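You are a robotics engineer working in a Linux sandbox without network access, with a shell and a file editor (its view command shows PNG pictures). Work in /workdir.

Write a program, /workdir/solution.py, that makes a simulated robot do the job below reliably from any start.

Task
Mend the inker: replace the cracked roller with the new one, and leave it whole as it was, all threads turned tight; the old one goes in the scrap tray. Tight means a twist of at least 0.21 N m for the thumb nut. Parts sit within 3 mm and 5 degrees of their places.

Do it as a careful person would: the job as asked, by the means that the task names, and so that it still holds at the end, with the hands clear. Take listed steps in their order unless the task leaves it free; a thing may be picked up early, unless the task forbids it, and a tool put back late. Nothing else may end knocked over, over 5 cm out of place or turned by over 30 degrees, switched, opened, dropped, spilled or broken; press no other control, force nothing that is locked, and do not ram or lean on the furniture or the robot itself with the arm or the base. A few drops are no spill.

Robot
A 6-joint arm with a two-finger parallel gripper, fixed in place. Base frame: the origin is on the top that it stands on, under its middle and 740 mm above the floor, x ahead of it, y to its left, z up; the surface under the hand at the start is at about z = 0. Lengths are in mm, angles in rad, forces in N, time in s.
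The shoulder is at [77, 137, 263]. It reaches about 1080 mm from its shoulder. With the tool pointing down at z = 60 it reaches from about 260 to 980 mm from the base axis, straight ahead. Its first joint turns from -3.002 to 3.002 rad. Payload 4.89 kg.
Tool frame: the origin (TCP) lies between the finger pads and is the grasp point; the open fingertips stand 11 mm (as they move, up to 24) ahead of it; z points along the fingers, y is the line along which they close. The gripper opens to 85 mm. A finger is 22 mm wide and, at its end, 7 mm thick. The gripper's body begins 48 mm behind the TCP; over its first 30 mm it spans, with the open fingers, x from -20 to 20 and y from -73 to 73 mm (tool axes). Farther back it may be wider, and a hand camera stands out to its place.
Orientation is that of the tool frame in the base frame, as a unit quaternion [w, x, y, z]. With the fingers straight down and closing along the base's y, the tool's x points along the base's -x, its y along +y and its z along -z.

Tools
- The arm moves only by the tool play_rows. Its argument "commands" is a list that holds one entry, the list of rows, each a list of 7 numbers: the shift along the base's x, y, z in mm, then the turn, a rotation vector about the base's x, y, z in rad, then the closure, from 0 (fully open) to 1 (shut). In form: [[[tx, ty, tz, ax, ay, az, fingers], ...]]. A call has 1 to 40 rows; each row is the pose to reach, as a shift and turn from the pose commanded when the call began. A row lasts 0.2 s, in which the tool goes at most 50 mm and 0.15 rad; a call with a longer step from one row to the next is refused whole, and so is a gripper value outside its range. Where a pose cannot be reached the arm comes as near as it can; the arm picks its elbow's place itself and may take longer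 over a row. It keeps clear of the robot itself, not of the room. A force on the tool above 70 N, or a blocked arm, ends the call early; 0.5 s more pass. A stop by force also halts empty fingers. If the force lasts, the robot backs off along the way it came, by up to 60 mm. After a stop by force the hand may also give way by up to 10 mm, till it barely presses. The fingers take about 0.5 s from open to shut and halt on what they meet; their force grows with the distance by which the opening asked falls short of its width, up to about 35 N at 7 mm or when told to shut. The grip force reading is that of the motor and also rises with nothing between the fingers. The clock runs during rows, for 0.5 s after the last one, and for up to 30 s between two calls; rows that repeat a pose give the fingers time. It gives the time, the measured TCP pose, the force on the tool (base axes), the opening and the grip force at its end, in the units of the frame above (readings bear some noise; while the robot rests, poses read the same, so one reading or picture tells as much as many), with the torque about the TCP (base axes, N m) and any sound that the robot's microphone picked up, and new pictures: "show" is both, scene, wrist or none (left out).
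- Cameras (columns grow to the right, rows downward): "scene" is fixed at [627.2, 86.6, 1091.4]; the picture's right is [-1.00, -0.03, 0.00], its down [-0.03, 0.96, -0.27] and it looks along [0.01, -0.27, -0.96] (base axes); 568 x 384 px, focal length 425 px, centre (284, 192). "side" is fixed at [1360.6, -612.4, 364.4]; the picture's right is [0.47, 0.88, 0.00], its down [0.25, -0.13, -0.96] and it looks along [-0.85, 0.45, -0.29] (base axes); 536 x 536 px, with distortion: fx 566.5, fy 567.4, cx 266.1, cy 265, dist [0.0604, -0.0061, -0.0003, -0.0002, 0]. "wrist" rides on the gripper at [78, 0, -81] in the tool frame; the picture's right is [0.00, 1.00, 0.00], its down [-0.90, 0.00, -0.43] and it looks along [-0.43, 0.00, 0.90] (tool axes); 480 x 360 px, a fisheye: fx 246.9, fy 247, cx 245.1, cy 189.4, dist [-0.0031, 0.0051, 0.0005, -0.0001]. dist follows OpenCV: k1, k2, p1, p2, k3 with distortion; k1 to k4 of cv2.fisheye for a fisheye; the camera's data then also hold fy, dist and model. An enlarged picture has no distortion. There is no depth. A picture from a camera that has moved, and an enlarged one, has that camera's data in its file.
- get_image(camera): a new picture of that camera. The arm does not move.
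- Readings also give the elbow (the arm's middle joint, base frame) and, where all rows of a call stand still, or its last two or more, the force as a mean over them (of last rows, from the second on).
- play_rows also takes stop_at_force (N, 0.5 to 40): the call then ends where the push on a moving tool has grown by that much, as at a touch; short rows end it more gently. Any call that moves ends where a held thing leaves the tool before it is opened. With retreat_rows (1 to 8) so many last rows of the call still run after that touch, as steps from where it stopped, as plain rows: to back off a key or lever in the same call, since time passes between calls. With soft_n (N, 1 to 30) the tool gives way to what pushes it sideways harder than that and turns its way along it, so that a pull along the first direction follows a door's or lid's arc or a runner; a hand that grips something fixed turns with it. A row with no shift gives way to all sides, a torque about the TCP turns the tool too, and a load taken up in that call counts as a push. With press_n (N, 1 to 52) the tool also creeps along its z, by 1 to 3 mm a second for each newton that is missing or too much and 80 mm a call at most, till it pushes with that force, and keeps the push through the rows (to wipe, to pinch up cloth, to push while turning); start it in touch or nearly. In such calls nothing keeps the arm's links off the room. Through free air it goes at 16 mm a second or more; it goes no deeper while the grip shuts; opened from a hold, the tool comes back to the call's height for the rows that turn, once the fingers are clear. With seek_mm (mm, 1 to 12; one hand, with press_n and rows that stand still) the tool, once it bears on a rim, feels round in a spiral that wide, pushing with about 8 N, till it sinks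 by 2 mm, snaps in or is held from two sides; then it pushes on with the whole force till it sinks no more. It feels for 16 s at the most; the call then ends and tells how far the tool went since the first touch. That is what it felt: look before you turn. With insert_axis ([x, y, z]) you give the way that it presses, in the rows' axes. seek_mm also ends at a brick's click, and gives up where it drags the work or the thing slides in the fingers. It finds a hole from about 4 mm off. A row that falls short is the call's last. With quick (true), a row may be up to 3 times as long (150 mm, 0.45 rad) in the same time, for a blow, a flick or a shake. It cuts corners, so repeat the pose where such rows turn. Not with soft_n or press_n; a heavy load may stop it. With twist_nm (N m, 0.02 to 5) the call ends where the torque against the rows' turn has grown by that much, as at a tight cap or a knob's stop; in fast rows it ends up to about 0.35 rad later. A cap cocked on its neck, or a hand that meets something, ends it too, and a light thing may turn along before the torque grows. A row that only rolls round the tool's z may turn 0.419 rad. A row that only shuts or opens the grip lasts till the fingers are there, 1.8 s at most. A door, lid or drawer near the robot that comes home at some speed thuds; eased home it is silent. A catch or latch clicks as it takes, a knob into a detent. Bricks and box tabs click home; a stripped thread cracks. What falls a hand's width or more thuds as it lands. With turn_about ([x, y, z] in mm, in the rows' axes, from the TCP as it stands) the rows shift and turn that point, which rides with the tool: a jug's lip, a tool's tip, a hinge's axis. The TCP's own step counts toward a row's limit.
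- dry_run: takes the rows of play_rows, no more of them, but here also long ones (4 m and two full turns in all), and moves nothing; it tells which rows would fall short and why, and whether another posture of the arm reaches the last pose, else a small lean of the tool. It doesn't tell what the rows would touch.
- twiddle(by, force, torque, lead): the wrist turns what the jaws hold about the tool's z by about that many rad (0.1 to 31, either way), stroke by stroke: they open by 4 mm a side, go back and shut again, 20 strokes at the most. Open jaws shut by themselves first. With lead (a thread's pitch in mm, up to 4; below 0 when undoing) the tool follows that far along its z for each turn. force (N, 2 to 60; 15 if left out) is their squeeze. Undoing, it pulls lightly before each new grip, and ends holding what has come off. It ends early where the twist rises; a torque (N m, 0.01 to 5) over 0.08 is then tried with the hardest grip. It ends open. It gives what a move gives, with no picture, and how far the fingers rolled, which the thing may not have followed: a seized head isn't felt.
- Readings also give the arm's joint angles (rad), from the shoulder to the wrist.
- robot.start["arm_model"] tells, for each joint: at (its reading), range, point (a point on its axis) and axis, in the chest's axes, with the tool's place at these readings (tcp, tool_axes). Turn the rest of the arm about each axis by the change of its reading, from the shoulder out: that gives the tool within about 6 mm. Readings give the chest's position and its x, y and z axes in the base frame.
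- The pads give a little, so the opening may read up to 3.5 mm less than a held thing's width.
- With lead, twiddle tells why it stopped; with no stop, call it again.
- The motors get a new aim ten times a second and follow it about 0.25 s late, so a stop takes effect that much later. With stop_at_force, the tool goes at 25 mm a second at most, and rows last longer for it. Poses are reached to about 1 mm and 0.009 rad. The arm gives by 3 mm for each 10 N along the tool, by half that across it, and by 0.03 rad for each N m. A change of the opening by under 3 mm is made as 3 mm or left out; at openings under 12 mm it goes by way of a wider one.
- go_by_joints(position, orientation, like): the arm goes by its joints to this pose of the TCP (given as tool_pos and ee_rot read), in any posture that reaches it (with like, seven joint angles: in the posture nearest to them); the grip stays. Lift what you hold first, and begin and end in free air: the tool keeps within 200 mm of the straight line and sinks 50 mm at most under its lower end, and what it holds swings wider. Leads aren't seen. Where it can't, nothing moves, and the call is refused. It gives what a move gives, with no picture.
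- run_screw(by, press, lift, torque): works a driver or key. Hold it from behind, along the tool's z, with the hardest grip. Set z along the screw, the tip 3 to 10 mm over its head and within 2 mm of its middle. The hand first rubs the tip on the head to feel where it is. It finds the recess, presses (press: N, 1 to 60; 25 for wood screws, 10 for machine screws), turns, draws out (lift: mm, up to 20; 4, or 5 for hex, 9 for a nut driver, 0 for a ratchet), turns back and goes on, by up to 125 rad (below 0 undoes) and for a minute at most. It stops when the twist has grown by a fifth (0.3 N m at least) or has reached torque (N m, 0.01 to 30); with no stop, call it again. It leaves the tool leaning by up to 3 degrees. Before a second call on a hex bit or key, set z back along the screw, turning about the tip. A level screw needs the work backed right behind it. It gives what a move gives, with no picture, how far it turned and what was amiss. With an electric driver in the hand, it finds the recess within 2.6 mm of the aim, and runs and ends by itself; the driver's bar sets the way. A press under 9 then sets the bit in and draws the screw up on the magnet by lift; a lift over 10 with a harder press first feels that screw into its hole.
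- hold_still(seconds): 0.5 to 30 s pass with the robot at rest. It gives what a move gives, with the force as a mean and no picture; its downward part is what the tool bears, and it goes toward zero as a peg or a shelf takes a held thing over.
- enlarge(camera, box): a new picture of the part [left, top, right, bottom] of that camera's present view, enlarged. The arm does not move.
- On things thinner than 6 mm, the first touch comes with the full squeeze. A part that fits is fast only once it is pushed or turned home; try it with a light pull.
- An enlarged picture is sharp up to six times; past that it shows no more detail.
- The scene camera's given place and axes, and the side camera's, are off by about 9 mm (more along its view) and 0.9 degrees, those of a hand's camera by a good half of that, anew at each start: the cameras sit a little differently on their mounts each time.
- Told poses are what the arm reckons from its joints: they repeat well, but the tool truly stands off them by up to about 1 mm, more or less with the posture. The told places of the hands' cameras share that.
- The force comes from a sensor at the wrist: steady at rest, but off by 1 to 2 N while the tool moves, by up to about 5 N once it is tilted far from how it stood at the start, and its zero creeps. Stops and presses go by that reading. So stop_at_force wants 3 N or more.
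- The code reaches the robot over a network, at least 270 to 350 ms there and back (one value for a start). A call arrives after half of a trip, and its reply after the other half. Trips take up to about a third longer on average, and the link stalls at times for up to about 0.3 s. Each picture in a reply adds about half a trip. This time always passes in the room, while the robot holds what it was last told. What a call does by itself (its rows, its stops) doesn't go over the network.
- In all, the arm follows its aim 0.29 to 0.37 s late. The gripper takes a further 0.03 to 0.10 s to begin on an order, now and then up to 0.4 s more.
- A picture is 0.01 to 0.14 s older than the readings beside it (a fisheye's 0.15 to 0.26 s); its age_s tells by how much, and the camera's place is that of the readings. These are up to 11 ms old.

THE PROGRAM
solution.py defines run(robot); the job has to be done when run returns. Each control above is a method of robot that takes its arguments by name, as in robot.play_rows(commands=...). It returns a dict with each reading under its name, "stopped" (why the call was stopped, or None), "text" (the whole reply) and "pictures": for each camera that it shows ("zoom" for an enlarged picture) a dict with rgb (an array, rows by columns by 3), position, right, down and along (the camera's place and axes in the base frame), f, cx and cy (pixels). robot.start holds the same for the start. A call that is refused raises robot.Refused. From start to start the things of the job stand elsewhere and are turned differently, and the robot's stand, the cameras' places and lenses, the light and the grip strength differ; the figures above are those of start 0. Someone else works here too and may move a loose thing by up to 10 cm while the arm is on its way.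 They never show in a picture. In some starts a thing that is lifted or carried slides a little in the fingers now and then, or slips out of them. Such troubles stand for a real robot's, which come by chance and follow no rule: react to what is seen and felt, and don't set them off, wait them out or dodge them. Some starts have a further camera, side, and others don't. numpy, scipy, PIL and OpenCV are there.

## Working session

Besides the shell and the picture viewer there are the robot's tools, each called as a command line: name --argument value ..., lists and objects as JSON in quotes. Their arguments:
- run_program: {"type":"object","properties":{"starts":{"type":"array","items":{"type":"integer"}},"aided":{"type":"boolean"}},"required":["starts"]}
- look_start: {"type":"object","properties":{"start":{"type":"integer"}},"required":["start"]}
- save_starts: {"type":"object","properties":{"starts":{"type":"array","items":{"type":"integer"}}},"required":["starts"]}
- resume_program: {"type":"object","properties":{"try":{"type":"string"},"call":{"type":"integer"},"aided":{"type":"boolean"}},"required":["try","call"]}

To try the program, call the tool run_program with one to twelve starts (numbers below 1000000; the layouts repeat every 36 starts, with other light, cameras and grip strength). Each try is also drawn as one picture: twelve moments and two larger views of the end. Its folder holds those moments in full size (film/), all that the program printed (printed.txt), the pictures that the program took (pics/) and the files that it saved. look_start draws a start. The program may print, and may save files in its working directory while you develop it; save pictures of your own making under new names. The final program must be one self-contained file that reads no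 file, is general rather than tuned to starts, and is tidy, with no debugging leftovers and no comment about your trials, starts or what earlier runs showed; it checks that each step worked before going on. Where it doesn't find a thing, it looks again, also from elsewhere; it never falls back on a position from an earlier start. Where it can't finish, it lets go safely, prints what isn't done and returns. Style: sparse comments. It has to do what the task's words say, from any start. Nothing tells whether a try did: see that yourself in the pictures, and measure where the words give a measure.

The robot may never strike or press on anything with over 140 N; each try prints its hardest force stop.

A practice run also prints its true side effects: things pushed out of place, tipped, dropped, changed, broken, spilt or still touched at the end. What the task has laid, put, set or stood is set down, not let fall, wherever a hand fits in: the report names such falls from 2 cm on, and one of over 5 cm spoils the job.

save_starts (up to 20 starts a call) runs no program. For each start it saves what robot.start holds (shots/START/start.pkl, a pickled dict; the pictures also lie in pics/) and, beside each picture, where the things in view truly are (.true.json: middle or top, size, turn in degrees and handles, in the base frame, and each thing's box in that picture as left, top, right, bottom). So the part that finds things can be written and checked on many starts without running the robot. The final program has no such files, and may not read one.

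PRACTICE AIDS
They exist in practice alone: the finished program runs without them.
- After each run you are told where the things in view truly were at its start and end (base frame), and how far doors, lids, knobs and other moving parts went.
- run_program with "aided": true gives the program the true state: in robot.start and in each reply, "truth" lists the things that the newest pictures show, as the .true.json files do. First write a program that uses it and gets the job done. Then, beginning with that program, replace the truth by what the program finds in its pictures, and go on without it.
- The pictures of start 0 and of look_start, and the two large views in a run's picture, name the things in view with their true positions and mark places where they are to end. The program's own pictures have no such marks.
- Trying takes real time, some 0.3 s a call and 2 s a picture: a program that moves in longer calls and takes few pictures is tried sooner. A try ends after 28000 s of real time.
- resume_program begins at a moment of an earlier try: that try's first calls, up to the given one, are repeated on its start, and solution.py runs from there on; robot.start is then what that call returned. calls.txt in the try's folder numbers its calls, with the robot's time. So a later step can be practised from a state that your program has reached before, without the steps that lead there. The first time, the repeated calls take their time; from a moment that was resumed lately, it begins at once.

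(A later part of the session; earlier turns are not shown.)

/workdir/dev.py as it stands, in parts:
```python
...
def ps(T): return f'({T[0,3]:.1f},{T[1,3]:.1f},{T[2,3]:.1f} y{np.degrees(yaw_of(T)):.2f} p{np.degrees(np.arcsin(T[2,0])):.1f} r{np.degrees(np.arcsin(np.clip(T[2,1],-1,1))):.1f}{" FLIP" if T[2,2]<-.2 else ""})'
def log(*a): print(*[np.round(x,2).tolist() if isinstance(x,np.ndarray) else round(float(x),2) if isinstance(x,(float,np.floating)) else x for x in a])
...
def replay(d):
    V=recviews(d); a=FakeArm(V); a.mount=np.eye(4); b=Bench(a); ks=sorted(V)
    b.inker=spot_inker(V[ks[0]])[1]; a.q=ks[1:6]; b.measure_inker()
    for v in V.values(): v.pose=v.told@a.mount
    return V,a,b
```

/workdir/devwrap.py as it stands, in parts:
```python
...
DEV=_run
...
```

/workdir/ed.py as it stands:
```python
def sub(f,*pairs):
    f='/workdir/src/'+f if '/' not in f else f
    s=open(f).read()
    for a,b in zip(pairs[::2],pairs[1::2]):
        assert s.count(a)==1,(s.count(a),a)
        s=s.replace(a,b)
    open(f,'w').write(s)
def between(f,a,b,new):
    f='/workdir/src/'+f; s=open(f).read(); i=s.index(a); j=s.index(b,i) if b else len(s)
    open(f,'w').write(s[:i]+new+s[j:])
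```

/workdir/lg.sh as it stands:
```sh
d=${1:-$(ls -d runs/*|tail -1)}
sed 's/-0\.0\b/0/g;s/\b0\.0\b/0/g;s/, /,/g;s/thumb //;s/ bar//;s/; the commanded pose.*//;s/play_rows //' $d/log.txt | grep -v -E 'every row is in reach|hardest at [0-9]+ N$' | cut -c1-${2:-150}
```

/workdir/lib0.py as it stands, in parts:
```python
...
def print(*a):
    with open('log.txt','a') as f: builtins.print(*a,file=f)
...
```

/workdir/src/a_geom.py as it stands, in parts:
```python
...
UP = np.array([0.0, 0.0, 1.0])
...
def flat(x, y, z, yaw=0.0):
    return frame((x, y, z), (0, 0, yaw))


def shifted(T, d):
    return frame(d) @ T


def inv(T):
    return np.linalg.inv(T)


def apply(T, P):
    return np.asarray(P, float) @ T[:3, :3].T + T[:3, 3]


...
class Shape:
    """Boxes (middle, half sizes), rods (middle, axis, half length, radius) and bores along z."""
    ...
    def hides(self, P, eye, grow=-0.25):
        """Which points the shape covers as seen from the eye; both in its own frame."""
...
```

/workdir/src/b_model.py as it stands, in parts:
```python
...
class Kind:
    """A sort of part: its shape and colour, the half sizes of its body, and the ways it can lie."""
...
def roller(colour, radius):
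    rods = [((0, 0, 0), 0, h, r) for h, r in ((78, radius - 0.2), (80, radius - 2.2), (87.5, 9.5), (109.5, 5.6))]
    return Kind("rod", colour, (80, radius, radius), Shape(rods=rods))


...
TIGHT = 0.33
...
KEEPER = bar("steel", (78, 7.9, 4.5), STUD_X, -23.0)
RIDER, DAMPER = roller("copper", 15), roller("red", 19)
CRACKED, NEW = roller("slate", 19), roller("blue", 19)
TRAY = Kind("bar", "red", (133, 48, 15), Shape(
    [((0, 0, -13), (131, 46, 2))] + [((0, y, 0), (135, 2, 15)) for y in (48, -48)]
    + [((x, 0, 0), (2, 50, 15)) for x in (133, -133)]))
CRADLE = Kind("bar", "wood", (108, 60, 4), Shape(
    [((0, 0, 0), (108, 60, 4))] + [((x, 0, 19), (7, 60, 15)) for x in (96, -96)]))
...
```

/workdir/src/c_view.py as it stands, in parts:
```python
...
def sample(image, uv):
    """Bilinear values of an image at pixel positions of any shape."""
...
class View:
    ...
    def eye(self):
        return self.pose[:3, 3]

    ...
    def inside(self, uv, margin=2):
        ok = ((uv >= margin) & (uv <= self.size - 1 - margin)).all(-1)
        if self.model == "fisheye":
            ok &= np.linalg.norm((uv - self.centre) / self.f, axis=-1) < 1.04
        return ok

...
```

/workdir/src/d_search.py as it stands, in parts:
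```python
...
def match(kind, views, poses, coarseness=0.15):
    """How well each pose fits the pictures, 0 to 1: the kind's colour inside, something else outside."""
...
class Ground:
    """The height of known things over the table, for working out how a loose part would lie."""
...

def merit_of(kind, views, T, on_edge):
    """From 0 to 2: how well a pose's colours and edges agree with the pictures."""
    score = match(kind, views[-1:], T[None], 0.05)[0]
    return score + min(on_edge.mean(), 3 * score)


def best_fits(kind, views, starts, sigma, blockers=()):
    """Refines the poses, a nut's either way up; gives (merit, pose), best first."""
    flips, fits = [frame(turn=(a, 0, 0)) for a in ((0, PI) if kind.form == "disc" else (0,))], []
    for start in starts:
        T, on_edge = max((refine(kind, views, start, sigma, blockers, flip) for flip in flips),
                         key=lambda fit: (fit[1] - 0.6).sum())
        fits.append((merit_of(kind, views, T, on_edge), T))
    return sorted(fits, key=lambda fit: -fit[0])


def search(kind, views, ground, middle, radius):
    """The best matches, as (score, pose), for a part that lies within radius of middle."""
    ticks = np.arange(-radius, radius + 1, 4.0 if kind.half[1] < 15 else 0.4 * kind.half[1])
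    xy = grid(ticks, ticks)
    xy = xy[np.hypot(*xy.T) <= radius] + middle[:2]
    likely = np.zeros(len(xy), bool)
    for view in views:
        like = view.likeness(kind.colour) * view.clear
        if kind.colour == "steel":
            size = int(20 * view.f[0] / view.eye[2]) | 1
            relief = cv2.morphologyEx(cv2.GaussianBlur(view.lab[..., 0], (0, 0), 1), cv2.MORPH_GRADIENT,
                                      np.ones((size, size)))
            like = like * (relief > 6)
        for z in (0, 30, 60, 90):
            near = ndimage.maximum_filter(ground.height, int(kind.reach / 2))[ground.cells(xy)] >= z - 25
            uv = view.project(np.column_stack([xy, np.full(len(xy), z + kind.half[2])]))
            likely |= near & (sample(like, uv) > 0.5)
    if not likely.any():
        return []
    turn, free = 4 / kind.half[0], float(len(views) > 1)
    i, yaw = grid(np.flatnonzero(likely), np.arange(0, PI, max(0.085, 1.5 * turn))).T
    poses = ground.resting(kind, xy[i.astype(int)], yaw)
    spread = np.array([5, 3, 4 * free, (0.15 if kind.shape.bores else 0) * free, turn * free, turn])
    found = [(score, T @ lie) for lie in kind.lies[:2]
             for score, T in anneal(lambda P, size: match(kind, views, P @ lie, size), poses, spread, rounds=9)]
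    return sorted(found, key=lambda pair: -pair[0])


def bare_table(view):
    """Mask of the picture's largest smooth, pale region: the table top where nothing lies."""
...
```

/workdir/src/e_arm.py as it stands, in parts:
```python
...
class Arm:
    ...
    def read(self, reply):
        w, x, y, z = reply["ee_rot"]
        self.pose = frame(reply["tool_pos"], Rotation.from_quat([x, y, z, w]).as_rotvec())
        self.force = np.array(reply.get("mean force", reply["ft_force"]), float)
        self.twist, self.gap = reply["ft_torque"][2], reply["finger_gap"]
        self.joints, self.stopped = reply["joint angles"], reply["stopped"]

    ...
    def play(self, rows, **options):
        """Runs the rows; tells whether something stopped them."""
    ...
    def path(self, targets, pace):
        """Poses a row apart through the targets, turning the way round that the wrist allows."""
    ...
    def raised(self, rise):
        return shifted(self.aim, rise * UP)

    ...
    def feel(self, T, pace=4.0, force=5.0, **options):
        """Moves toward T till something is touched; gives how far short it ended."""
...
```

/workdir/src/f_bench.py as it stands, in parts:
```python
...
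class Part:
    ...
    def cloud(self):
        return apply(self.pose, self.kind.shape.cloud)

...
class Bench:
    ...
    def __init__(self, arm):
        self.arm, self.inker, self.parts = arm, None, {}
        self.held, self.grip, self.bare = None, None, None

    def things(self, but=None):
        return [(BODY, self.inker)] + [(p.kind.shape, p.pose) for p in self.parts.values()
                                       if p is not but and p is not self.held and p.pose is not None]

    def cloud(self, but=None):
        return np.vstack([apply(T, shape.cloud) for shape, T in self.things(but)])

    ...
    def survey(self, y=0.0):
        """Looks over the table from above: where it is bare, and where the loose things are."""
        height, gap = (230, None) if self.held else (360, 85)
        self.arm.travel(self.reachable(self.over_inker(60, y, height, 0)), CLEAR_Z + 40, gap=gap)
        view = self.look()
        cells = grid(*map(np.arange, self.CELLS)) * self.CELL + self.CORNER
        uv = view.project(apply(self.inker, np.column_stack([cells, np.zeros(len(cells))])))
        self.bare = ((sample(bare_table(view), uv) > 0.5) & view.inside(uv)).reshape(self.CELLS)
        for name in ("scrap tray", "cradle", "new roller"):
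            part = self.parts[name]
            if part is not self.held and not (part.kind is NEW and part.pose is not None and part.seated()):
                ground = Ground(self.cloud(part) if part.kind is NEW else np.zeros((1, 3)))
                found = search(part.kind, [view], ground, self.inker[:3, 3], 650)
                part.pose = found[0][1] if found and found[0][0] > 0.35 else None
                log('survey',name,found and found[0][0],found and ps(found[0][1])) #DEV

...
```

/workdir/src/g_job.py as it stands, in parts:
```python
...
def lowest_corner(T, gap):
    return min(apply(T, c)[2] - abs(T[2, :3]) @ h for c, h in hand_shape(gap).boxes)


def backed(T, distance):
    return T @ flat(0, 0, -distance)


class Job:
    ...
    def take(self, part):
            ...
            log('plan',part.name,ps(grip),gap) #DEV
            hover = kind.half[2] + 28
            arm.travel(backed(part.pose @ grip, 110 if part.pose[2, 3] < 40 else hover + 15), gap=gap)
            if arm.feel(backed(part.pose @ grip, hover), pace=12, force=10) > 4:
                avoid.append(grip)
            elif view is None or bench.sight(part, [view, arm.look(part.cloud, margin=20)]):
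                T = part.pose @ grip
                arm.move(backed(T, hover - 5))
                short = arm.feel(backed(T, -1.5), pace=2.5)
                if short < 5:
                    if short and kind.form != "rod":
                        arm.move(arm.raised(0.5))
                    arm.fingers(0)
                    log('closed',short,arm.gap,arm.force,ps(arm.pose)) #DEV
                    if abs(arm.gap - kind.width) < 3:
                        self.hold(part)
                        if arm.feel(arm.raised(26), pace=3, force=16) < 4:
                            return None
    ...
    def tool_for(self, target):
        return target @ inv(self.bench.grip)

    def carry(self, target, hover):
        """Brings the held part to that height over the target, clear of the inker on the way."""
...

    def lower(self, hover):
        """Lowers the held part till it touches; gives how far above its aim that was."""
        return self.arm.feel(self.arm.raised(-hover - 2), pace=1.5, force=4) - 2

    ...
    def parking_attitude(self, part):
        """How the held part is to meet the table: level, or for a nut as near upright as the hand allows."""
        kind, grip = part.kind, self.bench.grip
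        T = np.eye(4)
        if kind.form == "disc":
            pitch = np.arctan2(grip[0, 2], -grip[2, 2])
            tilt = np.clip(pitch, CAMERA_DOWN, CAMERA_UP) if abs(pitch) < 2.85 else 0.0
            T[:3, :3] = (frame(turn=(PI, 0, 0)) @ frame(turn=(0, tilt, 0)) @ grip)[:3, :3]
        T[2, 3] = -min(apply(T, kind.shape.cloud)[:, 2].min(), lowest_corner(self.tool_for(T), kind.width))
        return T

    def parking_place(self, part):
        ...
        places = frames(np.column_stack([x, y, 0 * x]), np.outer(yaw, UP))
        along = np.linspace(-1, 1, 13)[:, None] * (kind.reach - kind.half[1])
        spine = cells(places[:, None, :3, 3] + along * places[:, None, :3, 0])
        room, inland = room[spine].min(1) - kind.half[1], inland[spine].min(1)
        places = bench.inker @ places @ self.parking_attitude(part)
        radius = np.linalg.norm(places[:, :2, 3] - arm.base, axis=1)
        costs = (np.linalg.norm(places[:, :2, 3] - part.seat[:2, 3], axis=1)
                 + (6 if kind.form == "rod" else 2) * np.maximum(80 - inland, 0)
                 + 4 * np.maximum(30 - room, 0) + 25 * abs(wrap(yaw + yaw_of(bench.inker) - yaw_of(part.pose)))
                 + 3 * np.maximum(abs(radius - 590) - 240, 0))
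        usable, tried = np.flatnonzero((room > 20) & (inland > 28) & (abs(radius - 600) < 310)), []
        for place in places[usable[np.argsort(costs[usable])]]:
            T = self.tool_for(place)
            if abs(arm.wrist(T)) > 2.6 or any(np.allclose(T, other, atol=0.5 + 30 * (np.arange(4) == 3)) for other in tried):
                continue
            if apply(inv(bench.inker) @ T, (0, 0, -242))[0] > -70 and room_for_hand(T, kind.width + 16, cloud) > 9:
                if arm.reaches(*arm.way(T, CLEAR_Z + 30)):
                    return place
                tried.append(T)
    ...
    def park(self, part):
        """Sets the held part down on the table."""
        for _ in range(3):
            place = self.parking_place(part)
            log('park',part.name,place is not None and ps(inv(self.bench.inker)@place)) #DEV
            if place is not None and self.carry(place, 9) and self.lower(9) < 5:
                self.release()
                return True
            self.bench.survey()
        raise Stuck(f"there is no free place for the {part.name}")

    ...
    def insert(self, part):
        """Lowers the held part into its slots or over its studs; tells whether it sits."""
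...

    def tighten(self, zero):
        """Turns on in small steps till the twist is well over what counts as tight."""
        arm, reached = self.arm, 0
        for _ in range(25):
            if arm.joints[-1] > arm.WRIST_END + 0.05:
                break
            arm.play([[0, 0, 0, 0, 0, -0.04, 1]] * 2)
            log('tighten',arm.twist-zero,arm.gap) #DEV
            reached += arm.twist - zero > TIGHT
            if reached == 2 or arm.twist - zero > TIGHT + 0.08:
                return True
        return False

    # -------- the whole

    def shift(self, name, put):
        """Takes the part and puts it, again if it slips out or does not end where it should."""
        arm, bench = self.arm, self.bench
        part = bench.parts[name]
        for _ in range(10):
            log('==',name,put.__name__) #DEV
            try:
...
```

```bash
cd /workdir && cat > /tmp/e3.py <<'E'
import sys; sys.path.insert(0,'/workdir')
from ed import *
sub('b_model.py','((78, radius - 0.2), (80, radius - 2.2),','((78, radius), (80, radius - 2),',
'roller("copper", 15)','roller("copper", 14.8)','roller("slate", 19)','roller("slate", 19.2)')
between('b_model.py','TRAY = ','CRADLE = ','''TRAY = Kind("bar", "red", (134, 49, 8), Shape(
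    [((0, 0, -20), (131, 46, 2))] + [((0, y, -7), (135, 2, 15)) for y in (48, -48)]
    + [((x, 0, -7), (2, 50, 15)) for x in (133, -133)]))
''')
sub('d_search.py','''        if kind.colour == "steel":
            size = int(20 * view.f[0] / view.eye[2]) | 1
            relief = cv2.morphologyEx(cv2.GaussianBlur(view.lab[..., 0], (0, 0), 1), cv2.MORPH_GRADIENT,
                                      np.ones((size, size)))
            like = like * (relief > 6)
''','''        window = np.ones((int(1.25 * kind.width * view.f[0] / view.eye[2]) | 1,) * 2)
        if kind.colour == "steel":
            relief = cv2.morphologyEx(cv2.GaussianBlur(view.lab[..., 0], (0, 0), 1), cv2.MORPH_GRADIENT, window)
            like = like * (relief > 6)
        elif kind in (TRAY, CRADLE):
            like = cv2.morphologyEx(like, cv2.MORPH_CLOSE, window)
''','z + kind.half[2])]))','z + kind.foot)]))',
'''def merit_of(kind, views, T, on_edge):
    """From 0 to 2: how well a pose's colours and edges agree with the pictures."""
    score = match(kind, views[-1:], T[None], 0.05)[0]
    return score + min(on_edge.mean(), 3 * score)
''','''def merit_of(kind, views, T, on_edge, others=()):
    """Up to 2: how well a pose's colours and edges agree with the pictures, less for lying inside other things."""
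    score, sunk = match(kind, views[-1:], T[None], 0.05)[0], 0.0
    for shape, pose in others:
        core = apply(inv(pose) @ T, 0.4 * kind.shape.cloud[::5])
        sunk += shape.hides(core, core + 0.01).mean()
    return score + min(on_edge.mean(), 3 * score) - sunk
''','merit_of(kind, views, T, on_edge), T))','merit_of(kind, views, T, on_edge, blockers), T))')
sub('f_bench.py','self.held, self.grip, self.bare = None, None, None','self.held, self.grip, self.bare = None, None, np.zeros(self.CELLS, bool)',
'''        self.bare = ((sample(bare_table(view), uv) > 0.5) & view.inside(uv)).reshape(self.CELLS)
''','''        shown = sample(cv2.erode(view.clear, np.ones((15, 15))), uv) > 0.5
        self.bare.flat[shown] = sample(bare_table(view), uv[shown]) > 0.5
''')
sub('g_job.py','''                short = arm.feel(backed(T, -1.5), pace=2.5)
''','''                T = backed(T, -1.0)
                short = arm.feel(shifted(T, UP * max(0.0, 0.7 - lowest_corner(T, kind.width))), pace=2.5)
''',
'''    def lower(self, hover):''','''    def lower(self, hover, beyond=2.0):''',
'self.arm.raised(-hover - 2), pace=1.5, force=4) - 2','self.arm.raised(-hover - beyond), pace=1.5, force=4) - beyond',
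'lowest_corner(self.tool_for(T), kind.width))','lowest_corner(self.tool_for(T), kind.width) - 1.8)',
'self.carry(place, 9) and self.lower(9) < 5','self.carry(place, 9) and self.lower(9, 1.0) < 5',
'(room > 20) & (inland > 28)','(room > 12) & (inland > 28)','4 * np.maximum(30 - room, 0)','0.8 * np.maximum(30 - room, 0) ** 2')
between('g_job.py','    def tighten','    # -------- the whole','''    def tighten(self, zero):
        """Turns on in small steps till the twist is well over what counts as tight."""
        arm, twists = self.arm, [0.0, 0.0]
        while len(twists) < 40 and arm.joints[-1] < arm.WRIST_END + 0.05:
            arm.play([[0, 0, 0, 0, 0, -0.03 if twists[-1] > 0.15 else -0.06, 1]] * 2)
            twists.append(arm.twist - zero)
            if np.mean(twists[-3:]) > TIGHT:
                log('tighten',np.array(twists[2:]),arm.gap) #DEV
                return True
        log('tighten not',np.array(twists[2:]),arm.gap) #DEV
        return False

''')
E
python3 /tmp/e3.py && sh build.sh && cat > /tmp/t10.py <<'E'
exec(open('/workdir/dev.py').read())
for s,ks in ((0,(211,229)),(4,(216,235,291)),(29,(215,234))):
    V,a,b=replay(f'runs/013_start{s}')
    for k in ks:
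        f=search(TRAY,[V[k]],Ground(np.zeros((1,3))),b.inker[:3,3],650); print(k,f[0][0].round(2),ps(f[0][1]),[t['top'] for t in V[k].truth if 'inside' in t['name']])
    a.q=[ks[0]]; b.survey(); print(b.bare.sum())
E
python3 /tmp/t10.py | grep -v survey; sh lg.sh runs/013_start7 | grep -E 'LOST|hunt|insert [a-z]|start|tighten|down|missed' | tr '\n' ' ' | cut -c1-2500; grep -c LOST runs/013*/log.txt
```

```text
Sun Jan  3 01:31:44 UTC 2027
calib 0 0.73 (544.6,-191.0,0.0 y45.03 p0.0 r0.0) (1.3,8.4,-0.2 y0.29 p0.6 r-0.2)
211 0.79 (730.6,-446.3,22.0 y134.65 p0.0 r0.0) [[728.0, -445.0, 4.0]]
229 0.79 (730.4,-445.6,22.0 y134.69 p0.0 r0.0) [[728.0, -446.0, 4.0]]
13251
calib 0 0.73 (473.7,-262.1,0.0 y45.03 p0.0 r0.0) (-5.3,2.5,-4.5 y-0.89 p-0.2 r-0.1)
216 0.8 (659.7,-516.6,22.0 y134.44 p0.0 r0.0) [[658.0, -516.0, 4.0]]
235 0.8 (658.8,-516.7,22.0 y134.36 p0.0 r0.0) [[658.0, -516.0, 4.0]]
291 0.77 (663.1,-519.8,22.0 y134.02 p0.0 r0.0) [[657.0, -516.0, 4.0]]
12300
calib 0 0.74 (470.7,-149.7,0.0 y90.06 p0.0 r0.0) (1.1,7.3,-8.5 y0.14 p0.3 r-0.0)
215 0.79 (783.4,-199.3,22.0 y-0.16 p0.0 r0.0) [[780.0, -200.0, 4.0]]
234 0.8 (783.8,-198.9,22.0 y-0.31 p0.0 r0.0) [[780.0, -200.0, 4.0]]
10187
[393] hunt new roller 1.34 (641.1,53.1,17.2 y96.5 p0.1 r0.7) ERR [-0.9,0.1,-1.8] t141 [393] hunt new roller 1.33 (641.1,53.1,17.2 y96.5 p0.1 r0.1) ERR [-0.9,0.1,-1.8] t141 [393] hunt new roller 1.33 (641.1,53.0,17.2 y96.5 p0.2 r0) ERR [-0.9,0,-1.8] t141 [412] insert new roller 0 left 0.96 spare 0 [[-0.1,-0.3,1.0],[0.2,-0.1,1.8]] [0.3,-0.1,-2.2] [436] insert copper rider 0 left 5.06 spare 5 [[0,-0.1,4.6],[0.3,0.2,5.3]] [0.3,0.2,-1.9] [464] insert second keeper 0 left 12.16 spare 0 [[1.0,-0.5,12.4],[0.2,0.3,12.2]] [0.1,0.5,-0.3] [470] insert second keeper 1 left -0.52 spare 0 [[-0.3,-0.2,0],[-0.1,-0.4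,-0.1]] [0.4,0.3,0.6] [502] insert first keeper 0 left 0.06 spare 0 [[-0.6,0.5,0.2],[-0.3,0.2,0]] [0.2,0.5,1.1] [525] insert finger guard 0 left -2.0 spare 0 [[0.2,0,-0.7],[-0.1,-0.2,-0.7]] [-0.1,0.3,2.7] [550] start -0.85 False 0.03 [-0.6,0.2,3.7] [559.2,-41.3,116.5] ecc [-0.98,0.82] [584] tighten -0.03 27.2 [585] tighten 0.01 26.0 [586] tighten 0.03 26.0 [587] tighten 0.04 26.0 [588] tighten 0.02 26.0 [589] tighten 0.04 26.0 [590] tighten 0.14 26.0 [591] tighten -0.03 26.0 [592] tighten 0.11 26.0 [593] tighten 0.23 26.0 [594] tighten 0.26 26.0 [595] tighten 0.22 26.0 [596] tighten 0.22 26.0 [597] tighten 0.31 26.0 [598] tighten 0.28 26.0 [599] tighten 0.51 26.0 [602] down 1.58 (-0.2,0,-0.3 y0 p0 r0.0) ERR [-0.8,-0.2,0.2] t0 [623] start 1.44 False 0.04 [-2.7,0.7,2.5] [693.7,-176.6,117.9] ecc [0.56,-0.14] [659] tighten 0.2 26.0 [660] tighten 0.27 26.0 [661] tighten 0.27 26.0 [662] tighten 0.34 26.0 [663] tighten 0.36 26.0 [666] down 1.63 (0,0,-0.2 y0.0 p0.0 r0.0) ERR [0.1,0.1,0.3] t0 
runs/013_start0/log.txt:0
runs/013_start1/log.txt:1
runs/013_start27/log.txt:1
runs/013_start29/log.txt:0
runs/013_start4/log.txt:0
runs/013_start7/log.txt:0
```

```bash
cd /workdir && ls && wc -l src/*.py && cat build.sh && cat src/g_job.py
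```

```text
__pycache__
build.sh
dev.py
devwrap.py
ed.py
lg.sh
lib0.py
mont.py
pics
runs
shots
solution.py
src
src_v1
start0
  150 src/a_geom.py
   83 src/b_model.py
  177 src/c_view.py
  209 src/d_search.py
  168 src/e_arm.py
  188 src/f_bench.py
  499 src/g_job.py
 1474 total
cd /workdir
if [ "$1" = final ]; then cat src/*.py | grep -v '#DEV$' > solution.py; else cat src/*.py devwrap.py $1 > solution.py; fi
python3 -m py_compile solution.py; date


# ---------------------------------------------------------------- the job

def room_for_hand(T, gap, cloud):
    """The hand's least distance from the points at tool pose T."""
    P = apply(inv(T), cloud)
    return hand_shape(gap).clearance(P[(P[:, 2] < 40) & (abs(P[:, 1]) < 90) & (abs(P[:, 0] - 30) < 95)])


def lowest_corner(T, gap):
    return min(apply(T, c)[2] - abs(T[2, :3]) @ h for c, h in hand_shape(gap).boxes)


def backed(T, distance):
    return T @ flat(0, 0, -distance)


class Job:
    def __init__(self, robot):
        self.arm = Arm(robot)
        self.bench = Bench(self.arm)

    # -------- taking

    def grips(self, part):
        """Ways to take the part, best first: (tool pose in its frame, opening)."""
        kind, hz = part.kind, part.kind.half[2]
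        if kind.form == "disc":
            turns = np.arange(-5, 7) * PI / 6
            plain = grid(turns, (0,), (0,), (0, 0.3, -0.3, PI / 2, -PI / 2, PI), (0,), (6.8, 3.8), (14, 7))
            options = np.vstack([plain, grid(turns, (0,), (0,), (PI + CAMERA_DOWN,), (3.5,), (1.3,), (14,))])
        elif kind.form == "bar":
            options = grid((0, PI), np.arange(-48, 73, 12), (0,), (0, 0.25, -0.25, 0.5, -0.5), (0,),
                           (hz + 2, hz - 0.6, hz - 3), (14, 7))
        else:
            tilts = (0, 0.18, -0.18, 0.36, -0.36, 0.54, -0.54)
            options = grid((0, PI), (0, 20, -20, 40, -40, 58, -58), tilts, tilts, (0,), (hz - 10, 3.5, 0.3), (14, 7))
        turn, shift, lean, pitch, _, depth, slack = options.T
        costs = (0.6 * abs(turn) + 0.16 * abs(shift) + 14 * abs(lean) + 18 * abs(pitch)
                 + 1.2 * (depth.max() - depth) + 0.3 * (14 - slack))
        for turn, shift, lean, pitch, aside, depth, slack in options[np.argsort(costs, kind="stable")]:
            grip = (flat(kind.grip_at + shift, 0, 0, turn) @ frame(turn=(PI + lean, 0, 0))
                    @ frame(turn=(0, pitch, 0)) @ flat(-aside, 0, depth - tip_reach(kind.width)))
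            T = part.pose @ grip
            if abs(self.arm.wrist(T)) < 2.8 and T[2, 2] < -0.72:
                yield grip, kind.width + slack

    def plan_grip(self, part, avoid=()):
        """The best grip that has room and that the arm can reach."""
        arm, cloud, failed = self.arm, self.bench.cloud(part), []
        cloud = cloud[np.linalg.norm(cloud[:, :2] - part.pose[:2, 3], axis=1) < 200]
        for margin, (grip, gap) in product((0.6, -0.8), self.grips(part)):
            T = part.pose @ grip
            radius, wrist = np.linalg.norm(apply(T, (0, 0, -242))[:2] - arm.base), arm.wrist(T)
            if any(abs(radius - 550) > abs(r - 550) - 10 and abs(wrist - w) < 1 for r, w in failed):
                continue
            if any(np.allclose(grip[:2], other[:2], atol=0.05) for other in avoid):
                continue
            if lowest_corner(T, part.kind.width) < -1.5:
                continue
            if any(room_for_hand(backed(T, back), gap, cloud) < margin for back in (0, 15, 40)):
                continue
            if arm.reaches(*arm.way(backed(T, 110), CLEAR_Z + 25), backed(T, -3)):
                return grip, gap
            failed.append((radius, wrist))
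        raise Stuck(f"there is no way to take the {part.name} where it lies")

    def locate(self, part):
        """Brings the camera over the part, wherever it has got to; gives the picture that shows it."""
        arm, bench, ruled_out = self.arm, self.bench, []
        last = bench.inker if part.pose is None else part.pose
        for attempt in range(9):
            if part.pose is not None:
                above = pointing_down((*part.pose[:2, 3], max(part.pose[2, 3] + 90, 150)), yaw_of(part.pose))
                if abs(arm.wrist(above)) > 2.7:
                    above = above @ flat(0, 0, 0, PI)
                if not arm.reaches(*arm.way(above, CLEAR_Z + 25)):
                    above = bench.reachable(shifted(above, 50 * UP))
                arm.travel(above, gap=70)
                view = arm.look(part.cloud, margin=25)
                if bench.sight(part, [view]):
                    return view
                if attempt:
                    ruled_out.append(part.pose)
            part.pose = bench.hunt(part, last, attempt, ruled_out)
        raise Stuck(f"the {part.name} was not found")

    def take(self, part):
        arm, bench, kind, avoid = self.arm, self.bench, part.kind, []
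        for _ in range(6):
            view = None if part.untouched else self.locate(part)
            part.untouched = False
            stud = self.stud_under(part)
            if stud is not None:
                return self.unscrew(part, stud)
            grip, gap = self.plan_grip(part, avoid)
            log('plan',part.name,ps(grip),gap) #DEV
            hover = kind.half[2] + 28
            arm.travel(backed(part.pose @ grip, 110 if part.pose[2, 3] < 40 else hover + 15), gap=gap)
            if arm.feel(backed(part.pose @ grip, hover), pace=12, force=10) > 4:
                avoid.append(grip)
            elif view is None or bench.sight(part, [view, arm.look(part.cloud, margin=20)]):
                T = part.pose @ grip
                arm.move(backed(T, hover - 5))
                T = backed(T, -1.0)
                short = arm.feel(shifted(T, UP * max(0.0, 0.7 - lowest_corner(T, kind.width))), pace=2.5)
                if short < 5:
                    if short and kind.form != "rod":
                        arm.move(arm.raised(0.5))
                    arm.fingers(0)
                    log('closed',short,arm.gap,arm.force,ps(arm.pose)) #DEV
                    if abs(arm.gap - kind.width) < 3:
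                        self.hold(part)
                        if arm.feel(arm.raised(26), pace=3, force=16) < 4:
                            return None
                    self.let_go(gap)
                log('missed',short,arm.gap) #DEV
                avoid = avoid[-1:] + [grip]
            arm.feel(backed(arm.aim, hover), pace=6, force=16)
        raise Stuck(f"the {part.name} could not be picked up")

    def hold(self, part):
        self.bench.held, self.arm.holding = part, part.kind.width
        grip = inv(self.arm.pose) @ part.pose
        if part.kind.form == "rod":
            grip = upright(part.kind, grip, pointing_down((0, 0, 0), 0 if grip[0, 0] > 0 else PI))
        elif part.kind.form == "disc":
            grip = grip @ flat(0, 0, 0, np.arctan2(grip[1, 0], -grip[1, 1]))
        grip[1, 3] = 0
        self.bench.grip = grip

    def let_go(self, gap):
        if self.bench.held:
            self.bench.held.pose = self.arm.pose @ self.bench.grip
        self.bench.held = self.arm.holding = None
        self.arm.fingers(gap)

    # -------- carrying and setting down

    def tool_for(self, target):
        return target @ inv(self.bench.grip)

    def carry(self, target, hover):
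        """Brings the held part to that height over the target, clear of the inker on the way."""
        arm, bench = self.arm, self.bench
        hang = max(T[2, 3] - apply(T @ bench.grip, bench.held.kind.shape.cloud)[:, 2].min()
                   for T in (arm.pose, self.tool_for(target)))
        height = CLEAR_Z + max(hang, 25)
        T = self.tool_for(target)
        arm.travel(shifted(T, UP * max(height - T[2, 3], hover)), height, pace=30)
        bench.measure_grip()
        return arm.feel(shifted(self.tool_for(target), hover * UP), pace=5, force=6) < 2

    def lower(self, hover, beyond=2.0):
        """Lowers the held part till it touches; gives how far above its aim that was."""
        return self.arm.feel(self.arm.raised(-hover - beyond), pace=1.5, force=4) - beyond

    def release(self):
        """Opens, draws back and looks at the part; tells whether it is seen where it was let go."""
        arm, part = self.arm, self.bench.held
        self.let_go(part.kind.width + 10)
        arm.feel(backed(arm.aim, 30), pace=6, force=12)
        clear = arm.raised(max(25.0, CLEAR_Z + 25 - arm.pose[2, 3]))
        arm.move(clear, gap=60)
        return clear[2, 2] < -0.9 and self.bench.sight(part, [arm.look(part.cloud, margin=20)])

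    def parking_attitude(self, part):
        """How the held part is to meet the table: level, or for a nut as near upright as the hand allows."""
        kind, grip = part.kind, self.bench.grip
        T = np.eye(4)
        if kind.form == "disc":
            pitch = np.arctan2(grip[0, 2], -grip[2, 2])
            tilt = np.clip(pitch, CAMERA_DOWN, CAMERA_UP) if abs(pitch) < 2.85 else 0.0
            T[:3, :3] = (frame(turn=(PI, 0, 0)) @ frame(turn=(0, tilt, 0)) @ grip)[:3, :3]
        T[2, 3] = -min(apply(T, kind.shape.cloud)[:, 2].min(), lowest_corner(self.tool_for(T), kind.width) - 1.8)
        return T

    def parking_place(self, part):
        """A bare place on the table for the held part, near the inker and away from the edge."""
        arm, bench, kind = self.arm, self.bench, part.kind

        def cells(P):
            ij = np.rint((P[..., :2] - bench.CORNER) / bench.CELL).astype(int)
            return tuple(np.moveaxis(np.clip(ij, 0, np.subtract(bench.CELLS, 1)), -1, 0))

        def distance(mask):
            return ndimage.distance_transform_edt(np.pad(mask[1:-1, 1:-1], 1)) * bench.CELL

        cloud, free, table = bench.cloud(), bench.bare.copy(), np.zeros(bench.CELLS, np.uint8)
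        if free.any():
            cv2.fillConvexPoly(table, cv2.convexHull(cv2.findNonZero(free.astype(np.uint8))), 1)
        free[cells(apply(inv(bench.inker), cloud))] = False
        room, inland = distance(free), distance(table)
        x, y, yaw = grid(np.arange(-40, 420, 8), np.arange(-600, 600, 10), np.arange(4) * PI / 2).T
        places = frames(np.column_stack([x, y, 0 * x]), np.outer(yaw, UP))
        along = np.linspace(-1, 1, 13)[:, None] * (kind.reach - kind.half[1])
        spine = cells(places[:, None, :3, 3] + along * places[:, None, :3, 0])
        room, inland = room[spine].min(1) - kind.half[1], inland[spine].min(1)
        places = bench.inker @ places @ self.parking_attitude(part)
        radius = np.linalg.norm(places[:, :2, 3] - arm.base, axis=1)
        costs = (np.linalg.norm(places[:, :2, 3] - part.seat[:2, 3], axis=1)
                 + (6 if kind.form == "rod" else 2) * np.maximum(80 - inland, 0)
                 + 0.8 * np.maximum(30 - room, 0) ** 2 + 25 * abs(wrap(yaw + yaw_of(bench.inker) - yaw_of(part.pose)))
                 + 3 * np.maximum(abs(radius - 590) - 240, 0))
        usable, tried = np.flatnonzero((room > 12) & (inland > 28) & (abs(radius - 600) < 310)), []
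        for place in places[usable[np.argsort(costs[usable])]]:
            T = self.tool_for(place)
            if abs(arm.wrist(T)) > 2.6 or any(np.allclose(T, other, atol=0.5 + 30 * (np.arange(4) == 3)) for other in tried):
                continue
            if apply(inv(bench.inker) @ T, (0, 0, -242))[0] > -70 and room_for_hand(T, kind.width + 16, cloud) > 9:
                if arm.reaches(*arm.way(T, CLEAR_Z + 30)):
                    return place
                tried.append(T)
        return None

    def park(self, part):
        """Sets the held part down on the table."""
        for _ in range(3):
            place = self.parking_place(part)
            log('park',part.name,place is not None and ps(inv(self.bench.inker)@place)) #DEV
            if place is not None and self.carry(place, 9) and self.lower(9, 1.0) < 5:
                self.release()
                return True
            self.bench.survey()
        raise Stuck(f"there is no free place for the {part.name}")

    def scrap(self, part):
        bench, tray = self.bench, self.bench.parts["scrap tray"]
        for y in (-100, -200, 200):
            if tray.pose is not None and self.carry(self.place_in(tray, part), 9) and self.lower(9) < 5:
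                seen = self.release()
                bench.survey()
                return seen and tray.pose is not None and self.in_tray(part)
            bench.survey(y)
        raise Stuck("the scrap tray was not found")

    def place_in(self, tray, part):
        places = [flat(*tray.pose[:2, 3], 4 + part.kind.half[2], yaw_of(tray.pose) + turn) for turn in (0, PI)]
        return min(places, key=lambda place: abs(self.arm.wrist(self.tool_for(place))))

    def in_tray(self, part):
        P = apply(inv(self.bench.parts["scrap tray"].pose), part.cloud)
        return bool((abs(P[:, :2]) < TRAY.half[:2]).all() and part.pose[2, 3] < part.kind.half[2] + 10)

    def aim_at_seat(self, part):
        """The seat, turned so that the hand has room there, and how far above it the fingers end; or None."""
        cloud = self.bench.cloud()
        for turn in (0, PI):
            seat = part.seat @ flat(0, 0, 0, turn)
            T = self.tool_for(seat)
            if abs(self.arm.wrist(T)) < 2.8 and T[2, 2] < -0.96 and abs(self.bench.grip[0, 3]) < 45:
                for spare in range(9 if part.kind.form == "rod" else 2):
                    if room_for_hand(shifted(T, spare * UP), part.kind.width + 8, cloud) > -0.5:
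                        return seat, spare
        return None

    def insert(self, part):
        """Lowers the held part into its slots or over its studs; tells whether it sits."""
        arm, bench, kind = self.arm, self.bench, part.kind
        hover = (WALL_TOP + 13 if kind.form == "rod" else STUD_TOP + kind.half[2] + 4) - part.seat[2, 3]
        nudges = ((0, 0, 0), (0, 0, 0), (0.8, 0, 0), (-0.8, 0, 0), (0, 0.8, 0), (0, -0.8, 0), (0, 0, 0.01),
                  (0, 0, -0.01), (1.6, 0, 0), (-1.6, 0, 0))
        for attempt, (x, y, yaw) in enumerate(nudges):
            aim = self.aim_at_seat(part)
            if aim is None:
                break
            seat, spare = aim
            if attempt == 0:
                self.carry(seat, hover)
            bench.measure_grip()
            T = shifted(self.tool_for(seat @ flat(x, y, 0, yaw)), hover * UP)
            arm.feel(T, pace=3)
            arm.line_up(T, 0.35 if kind.form == "bar" else 0.6, 4)
            left = hover
            if kind is KEEPER and arm.feel(arm.raised(14 - hover), pace=1.5, force=4) < 1:
                arm.line_up(shifted(T, (14 - hover) * UP), 0.35, 4)
                left = 14
            left = self.lower(left)
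            bench.measure_grip()
            log('insert',part.name,attempt,'left',left,'spare',spare,part.off(seat).round(1),arm.force) #DEV
            if part.off(seat)[:, 2].max() < spare + 3.5:
                if spare:
                    arm.move(arm.raised(0.7))
                return self.release() and part.seated()
            arm.feel(arm.raised(hover + 2 - part.off(seat)[:, 2].min()), pace=3, force=16)
        self.park(part)
        return False

    # -------- the thumb nuts

    def stud_under(self, part):
        """The seat of the nut whose stud this part is on, if it is a nut and is on one."""
        for other in self.bench.parts.values():
            if part.kind is NUT and other.kind is NUT and (abs(part.off(other.seat) - (0, 0, 4)) < (3, 3, 7)).all():
                return other.seat
        return None

    def over_stud(self, seat, rise, wrist):
        """The tool pose that holds a nut which stands that far above its seat."""
        p = seat[:3, 3] + UP * (rise + 2 - NUT.foot + tip_reach(NUT.width))
        return pointing_down(p, self.arm.yaw_for(p, wrist))

    def regrip(self, seat, rise, wrist):
        """Opens, rolls back to that wrist angle and grips again; gives the unloaded lift and twist readings."""
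        arm = self.arm
        arm.closure = closure(NUT.width + 11)
        arm.play([[0] * 6 + [arm.closure]] + arm.roll_rows(arm.joints[-1] - wrist))
        T = pointing_down(self.over_stud(seat, rise, wrist)[:3, 3], yaw_of(arm.aim))
        arm.move(T)
        arm.line_up(T, 0.6, 2)
        arm.fingers(NUT.width + 11)
        unloaded = arm.force[2], arm.twist
        arm.fingers(0)
        if abs(arm.gap - NUT.width) > 3:
            raise Lost()
        return unloaded

    def still_threaded(self, unloaded, rise):
        """Pulls lightly at the gripped nut, and eases off again if it holds."""
        arm = self.arm
        arm.play([[0, 0, rise + 2.2, 0, 0, 0, 1]] * 4)
        log('pull',arm.force[2]-unloaded,arm.force,arm.pose[:3,3],arm.gap) #DEV
        if arm.force[2] > unloaded - 2.5:
            return False
        arm.play([[0, 0, -2.0, 0, 0, 0, 1]])
        return True

    def unscrew(self, part, seat):
        arm, end = self.arm, self.arm.WRIST_END
        rise = max(0.0, part.pose[2, 3] - seat[2, 3])
        T = self.over_stud(seat, rise, end)
        arm.travel(shifted(T, 20 * UP), gap=NUT.width + 14)
        if arm.feel(T, pace=3) > 2:
            raise Lost()
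        for _ in range(16):
            unloaded, _ = self.regrip(seat, rise, end)
            arm.play(arm.roll_rows(arm.joints[-1] + end))
            rise = min(rise + PITCH * end / PI, 7.0)
            if not self.still_threaded(unloaded, PITCH * end / PI):
                part.pose = flat(*seat[:2, 3], arm.pose[2, 3] - (T[2, 3] - part.pose[2, 3]))
                self.hold(part)
                if arm.feel(arm.raised(12), pace=1.5, force=8) < 4:
                    return
                self.let_go(NUT.width + 11)
        raise Stuck(f"the {part.name} does not come off")

    def held_square(self):
        return self.bench.grip[2, 2] < -0.99 and abs(self.bench.grip[0, 3]) < 5

    def start_thread(self, part):
        """Sets the held nut on its stud and turns it on under a light push; tells whether the thread took."""
        arm, bench, end = self.arm, self.bench, self.arm.WRIST_END
        rise = STUD_TOP + NUT.foot - part.seat[2, 3]
        place = flat(*part.seat[:3, 3] + rise * UP, yaw_of(self.over_stud(part.seat, rise, 0.05 - end) @ bench.grip))
        if not self.held_square():
            return False
        self.carry(place, 4)
        for x, y in ((0, 0), (0, 0), (0.7, 0), (-0.7, 0), (0, 0.7), (0, -0.7)):
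            bench.measure_grip()
            T = shifted(self.tool_for(place), (x, y, 4))
            if not self.held_square():
                return False
            arm.feel(T, pace=3)
            arm.line_up(T, 0.3, 5)
            arm.fingers(0)
            unloaded = arm.force[2]
            left = self.lower(5)
            axis = frame(apply(arm.pose, bench.grip[:3, 3]))
            angles = np.linspace(0, arm.joints[-1] - end + 0.05, 41)[1:]
            rows = [[*(apply(axis @ flat(0, 0, 0, a) @ inv(axis), arm.pose[:3, 3]) - arm.pose[:3, 3]), 0, 0, a, 1]
                    for a in angles]
            if np.linalg.norm(axis[:2, 3] - arm.pose[:2, 3]) < 0.4:
                rows = arm.roll_rows(angles[-1], 0.2)
            jammed = arm.play(rows, press_n=4, twist_nm=0.15)
            log('start',left,jammed,arm.twist,arm.force,arm.pose[:3,3],'ecc',axis[:2, 3] - arm.pose[:2, 3]) #DEV
            if not jammed and self.still_threaded(unloaded, 1.2):
                return True
            if jammed:
                arm.play(arm.roll_rows(arm.joints[-1] + end, 0.2))
            if arm.feel(arm.raised(8), pace=1.5, force=8) > 4:
                return True
            arm.play(arm.roll_rows(arm.joints[-1] + end - 0.05))
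        return False

    def screw(self, part):
        """Runs the held nut down its stud and tightens it; tells whether it sits and is tight."""
        arm, end = self.arm, self.arm.WRIST_END
        if not self.start_thread(part):
            self.park(part)
            return False
        self.let_go(NUT.width + 11)
        rise, tight = STUD_TOP + NUT.foot - part.seat[2, 3] - 2 * PITCH, False
        for _ in range(12):
            _, zero = self.regrip(part.seat, max(rise - 0.5 * PITCH, 0.0), -end)
            met = arm.play(arm.roll_rows(arm.joints[-1] - end, 0.41 if rise > 1.6 else 0.15), twist_nm=0.12)
            rise -= PITCH * (arm.joints[-1] + end) / (2 * PI)
            log('stroke',rise,met,arm.twist-zero,arm.force,arm.gap) #DEV
            if met:
                part.pose = shifted(part.seat, max(rise, 0.0) * UP)
                if rise > 2.5 and not self.nut_is_down(part):
                    if arm.joints[-1] < 0.5 - end:
                        break
                    continue
                rise, tight = 0.0, self.tighten(zero)
                if tight:
                    break
        part.pose = shifted(part.seat, max(rise, 0.0) * UP)
        arm.fingers(NUT.width + 14)
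        arm.move(arm.raised(35), pace=15)
        return self.nut_is_down(part) and tight

    def nut_is_down(self, part):
        """Looks how high the nut stands on its stud."""
        views, near = [self.arm.look(part.cloud, margin=25)], self.bench.near(part)
        fits = [refine(NUT, views, shifted(part.seat, rise * UP), (0.2, 0.2, 3, FIXED, FIXED, FIXED), near)
                for rise in (0, 3, 6)]
        merit, part.pose = max(((merit_of(NUT, views, *fit), fit[0]) for fit in fits), key=lambda fit: fit[0])
        log('down',merit,ps(inv(part.seat)@part.pose),TRUE(part,part.pose)) #DEV
        return merit > 0.9 and part.pose[2, 3] < part.seat[2, 3] + 2

    def tighten(self, zero):
        """Turns on in small steps till the twist is well over what counts as tight."""
        arm, twists = self.arm, [0.0, 0.0]
        while len(twists) < 40 and arm.joints[-1] < arm.WRIST_END + 0.05:
            arm.play([[0, 0, 0, 0, 0, -0.03 if twists[-1] > 0.15 else -0.06, 1]] * 2)
            twists.append(arm.twist - zero)
            if np.mean(twists[-3:]) > TIGHT:
                log('tighten',np.array(twists[2:]),arm.gap) #DEV
                return True
        log('tighten not',np.array(twists[2:]),arm.gap) #DEV
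        return False

    # -------- the whole

    def shift(self, name, put):
        """Takes the part and puts it, again if it slips out or does not end where it should."""
        arm, bench = self.arm, self.bench
        part = bench.parts[name]
        for _ in range(10):
            log('==',name,put.__name__) #DEV
            try:
                self.take(part)
                bench.measure_grip()
                if put(part):
                    return
            except Lost:
                log('LOST',name,ps(arm.pose)) #DEV
                self.let_go(part.kind.width + 10)
                arm.feel(backed(arm.aim, 30), pace=6, force=12)
                part.pose = Ground(bench.cloud(part)).resting(part.kind, part.pose[None, :2, 3], [yaw_of(part.pose)])[0]
                if np.linalg.norm(part.pose[:2, 3] - part.seat[:2, 3]) < 6:
                    part.pose = part.seat
                elif put == self.park and part.kind.form != "rod":
                    self.locate(part)
                    if part.pose[2, 3] < part.kind.foot + 1:
                        return
        raise Stuck(f"the {name} did not get to its place")

    def steps(self):
        bench = self.bench
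        covers = list(SEATS)[:6]

        def step(text, name, put):
            return text.format(name), lambda: self.shift(name, put)

        survey = ("look over the table", bench.survey)
        return ([("find the inker", bench.find_inker), ("measure the inker", bench.measure_inker), survey]
                + [step("take off the {}", name, self.park) for name in covers[:2]] + [survey]
                + [step("take off the {}", name, self.park) for name in covers[2:]]
                + [survey, step("put the {} in the scrap tray", "cracked roller", self.scrap),
                   step("fit the {}", "new roller", self.insert)]
                + [step("refit the {}", name, self.insert) for name in covers[:1:-1]]
                + [step("screw the {} tight", name, self.screw) for name in covers[1::-1]])

    def withdraw(self):
        """Sets down whatever is still held and takes the hand clear."""
        arm, held = self.arm, self.bench.held
        if held:
            try:
                self.park(held)
            except (Lost, Stuck, arm.robot.Refused):
                arm.holding = None
                arm.feel(arm.raised(15 - arm.pose[2, 3]))
        self.let_go(min(85.0, arm.gap + 10))
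        arm.move(arm.raised(max(0.0, 250 - arm.pose[2, 3])), pace=25)


def run(robot):
    job = Job(robot)
    steps = job.steps()
    try:
        while steps:
            steps[0][1]()
            steps.pop(0)
        print("The inker is mended.")
    except (Stuck, robot.Refused) as trouble:
        print(f"Stopped: {trouble}. Not done: " + "; ".join(text for text, _ in steps) + ".")
    job.withdraw()
```

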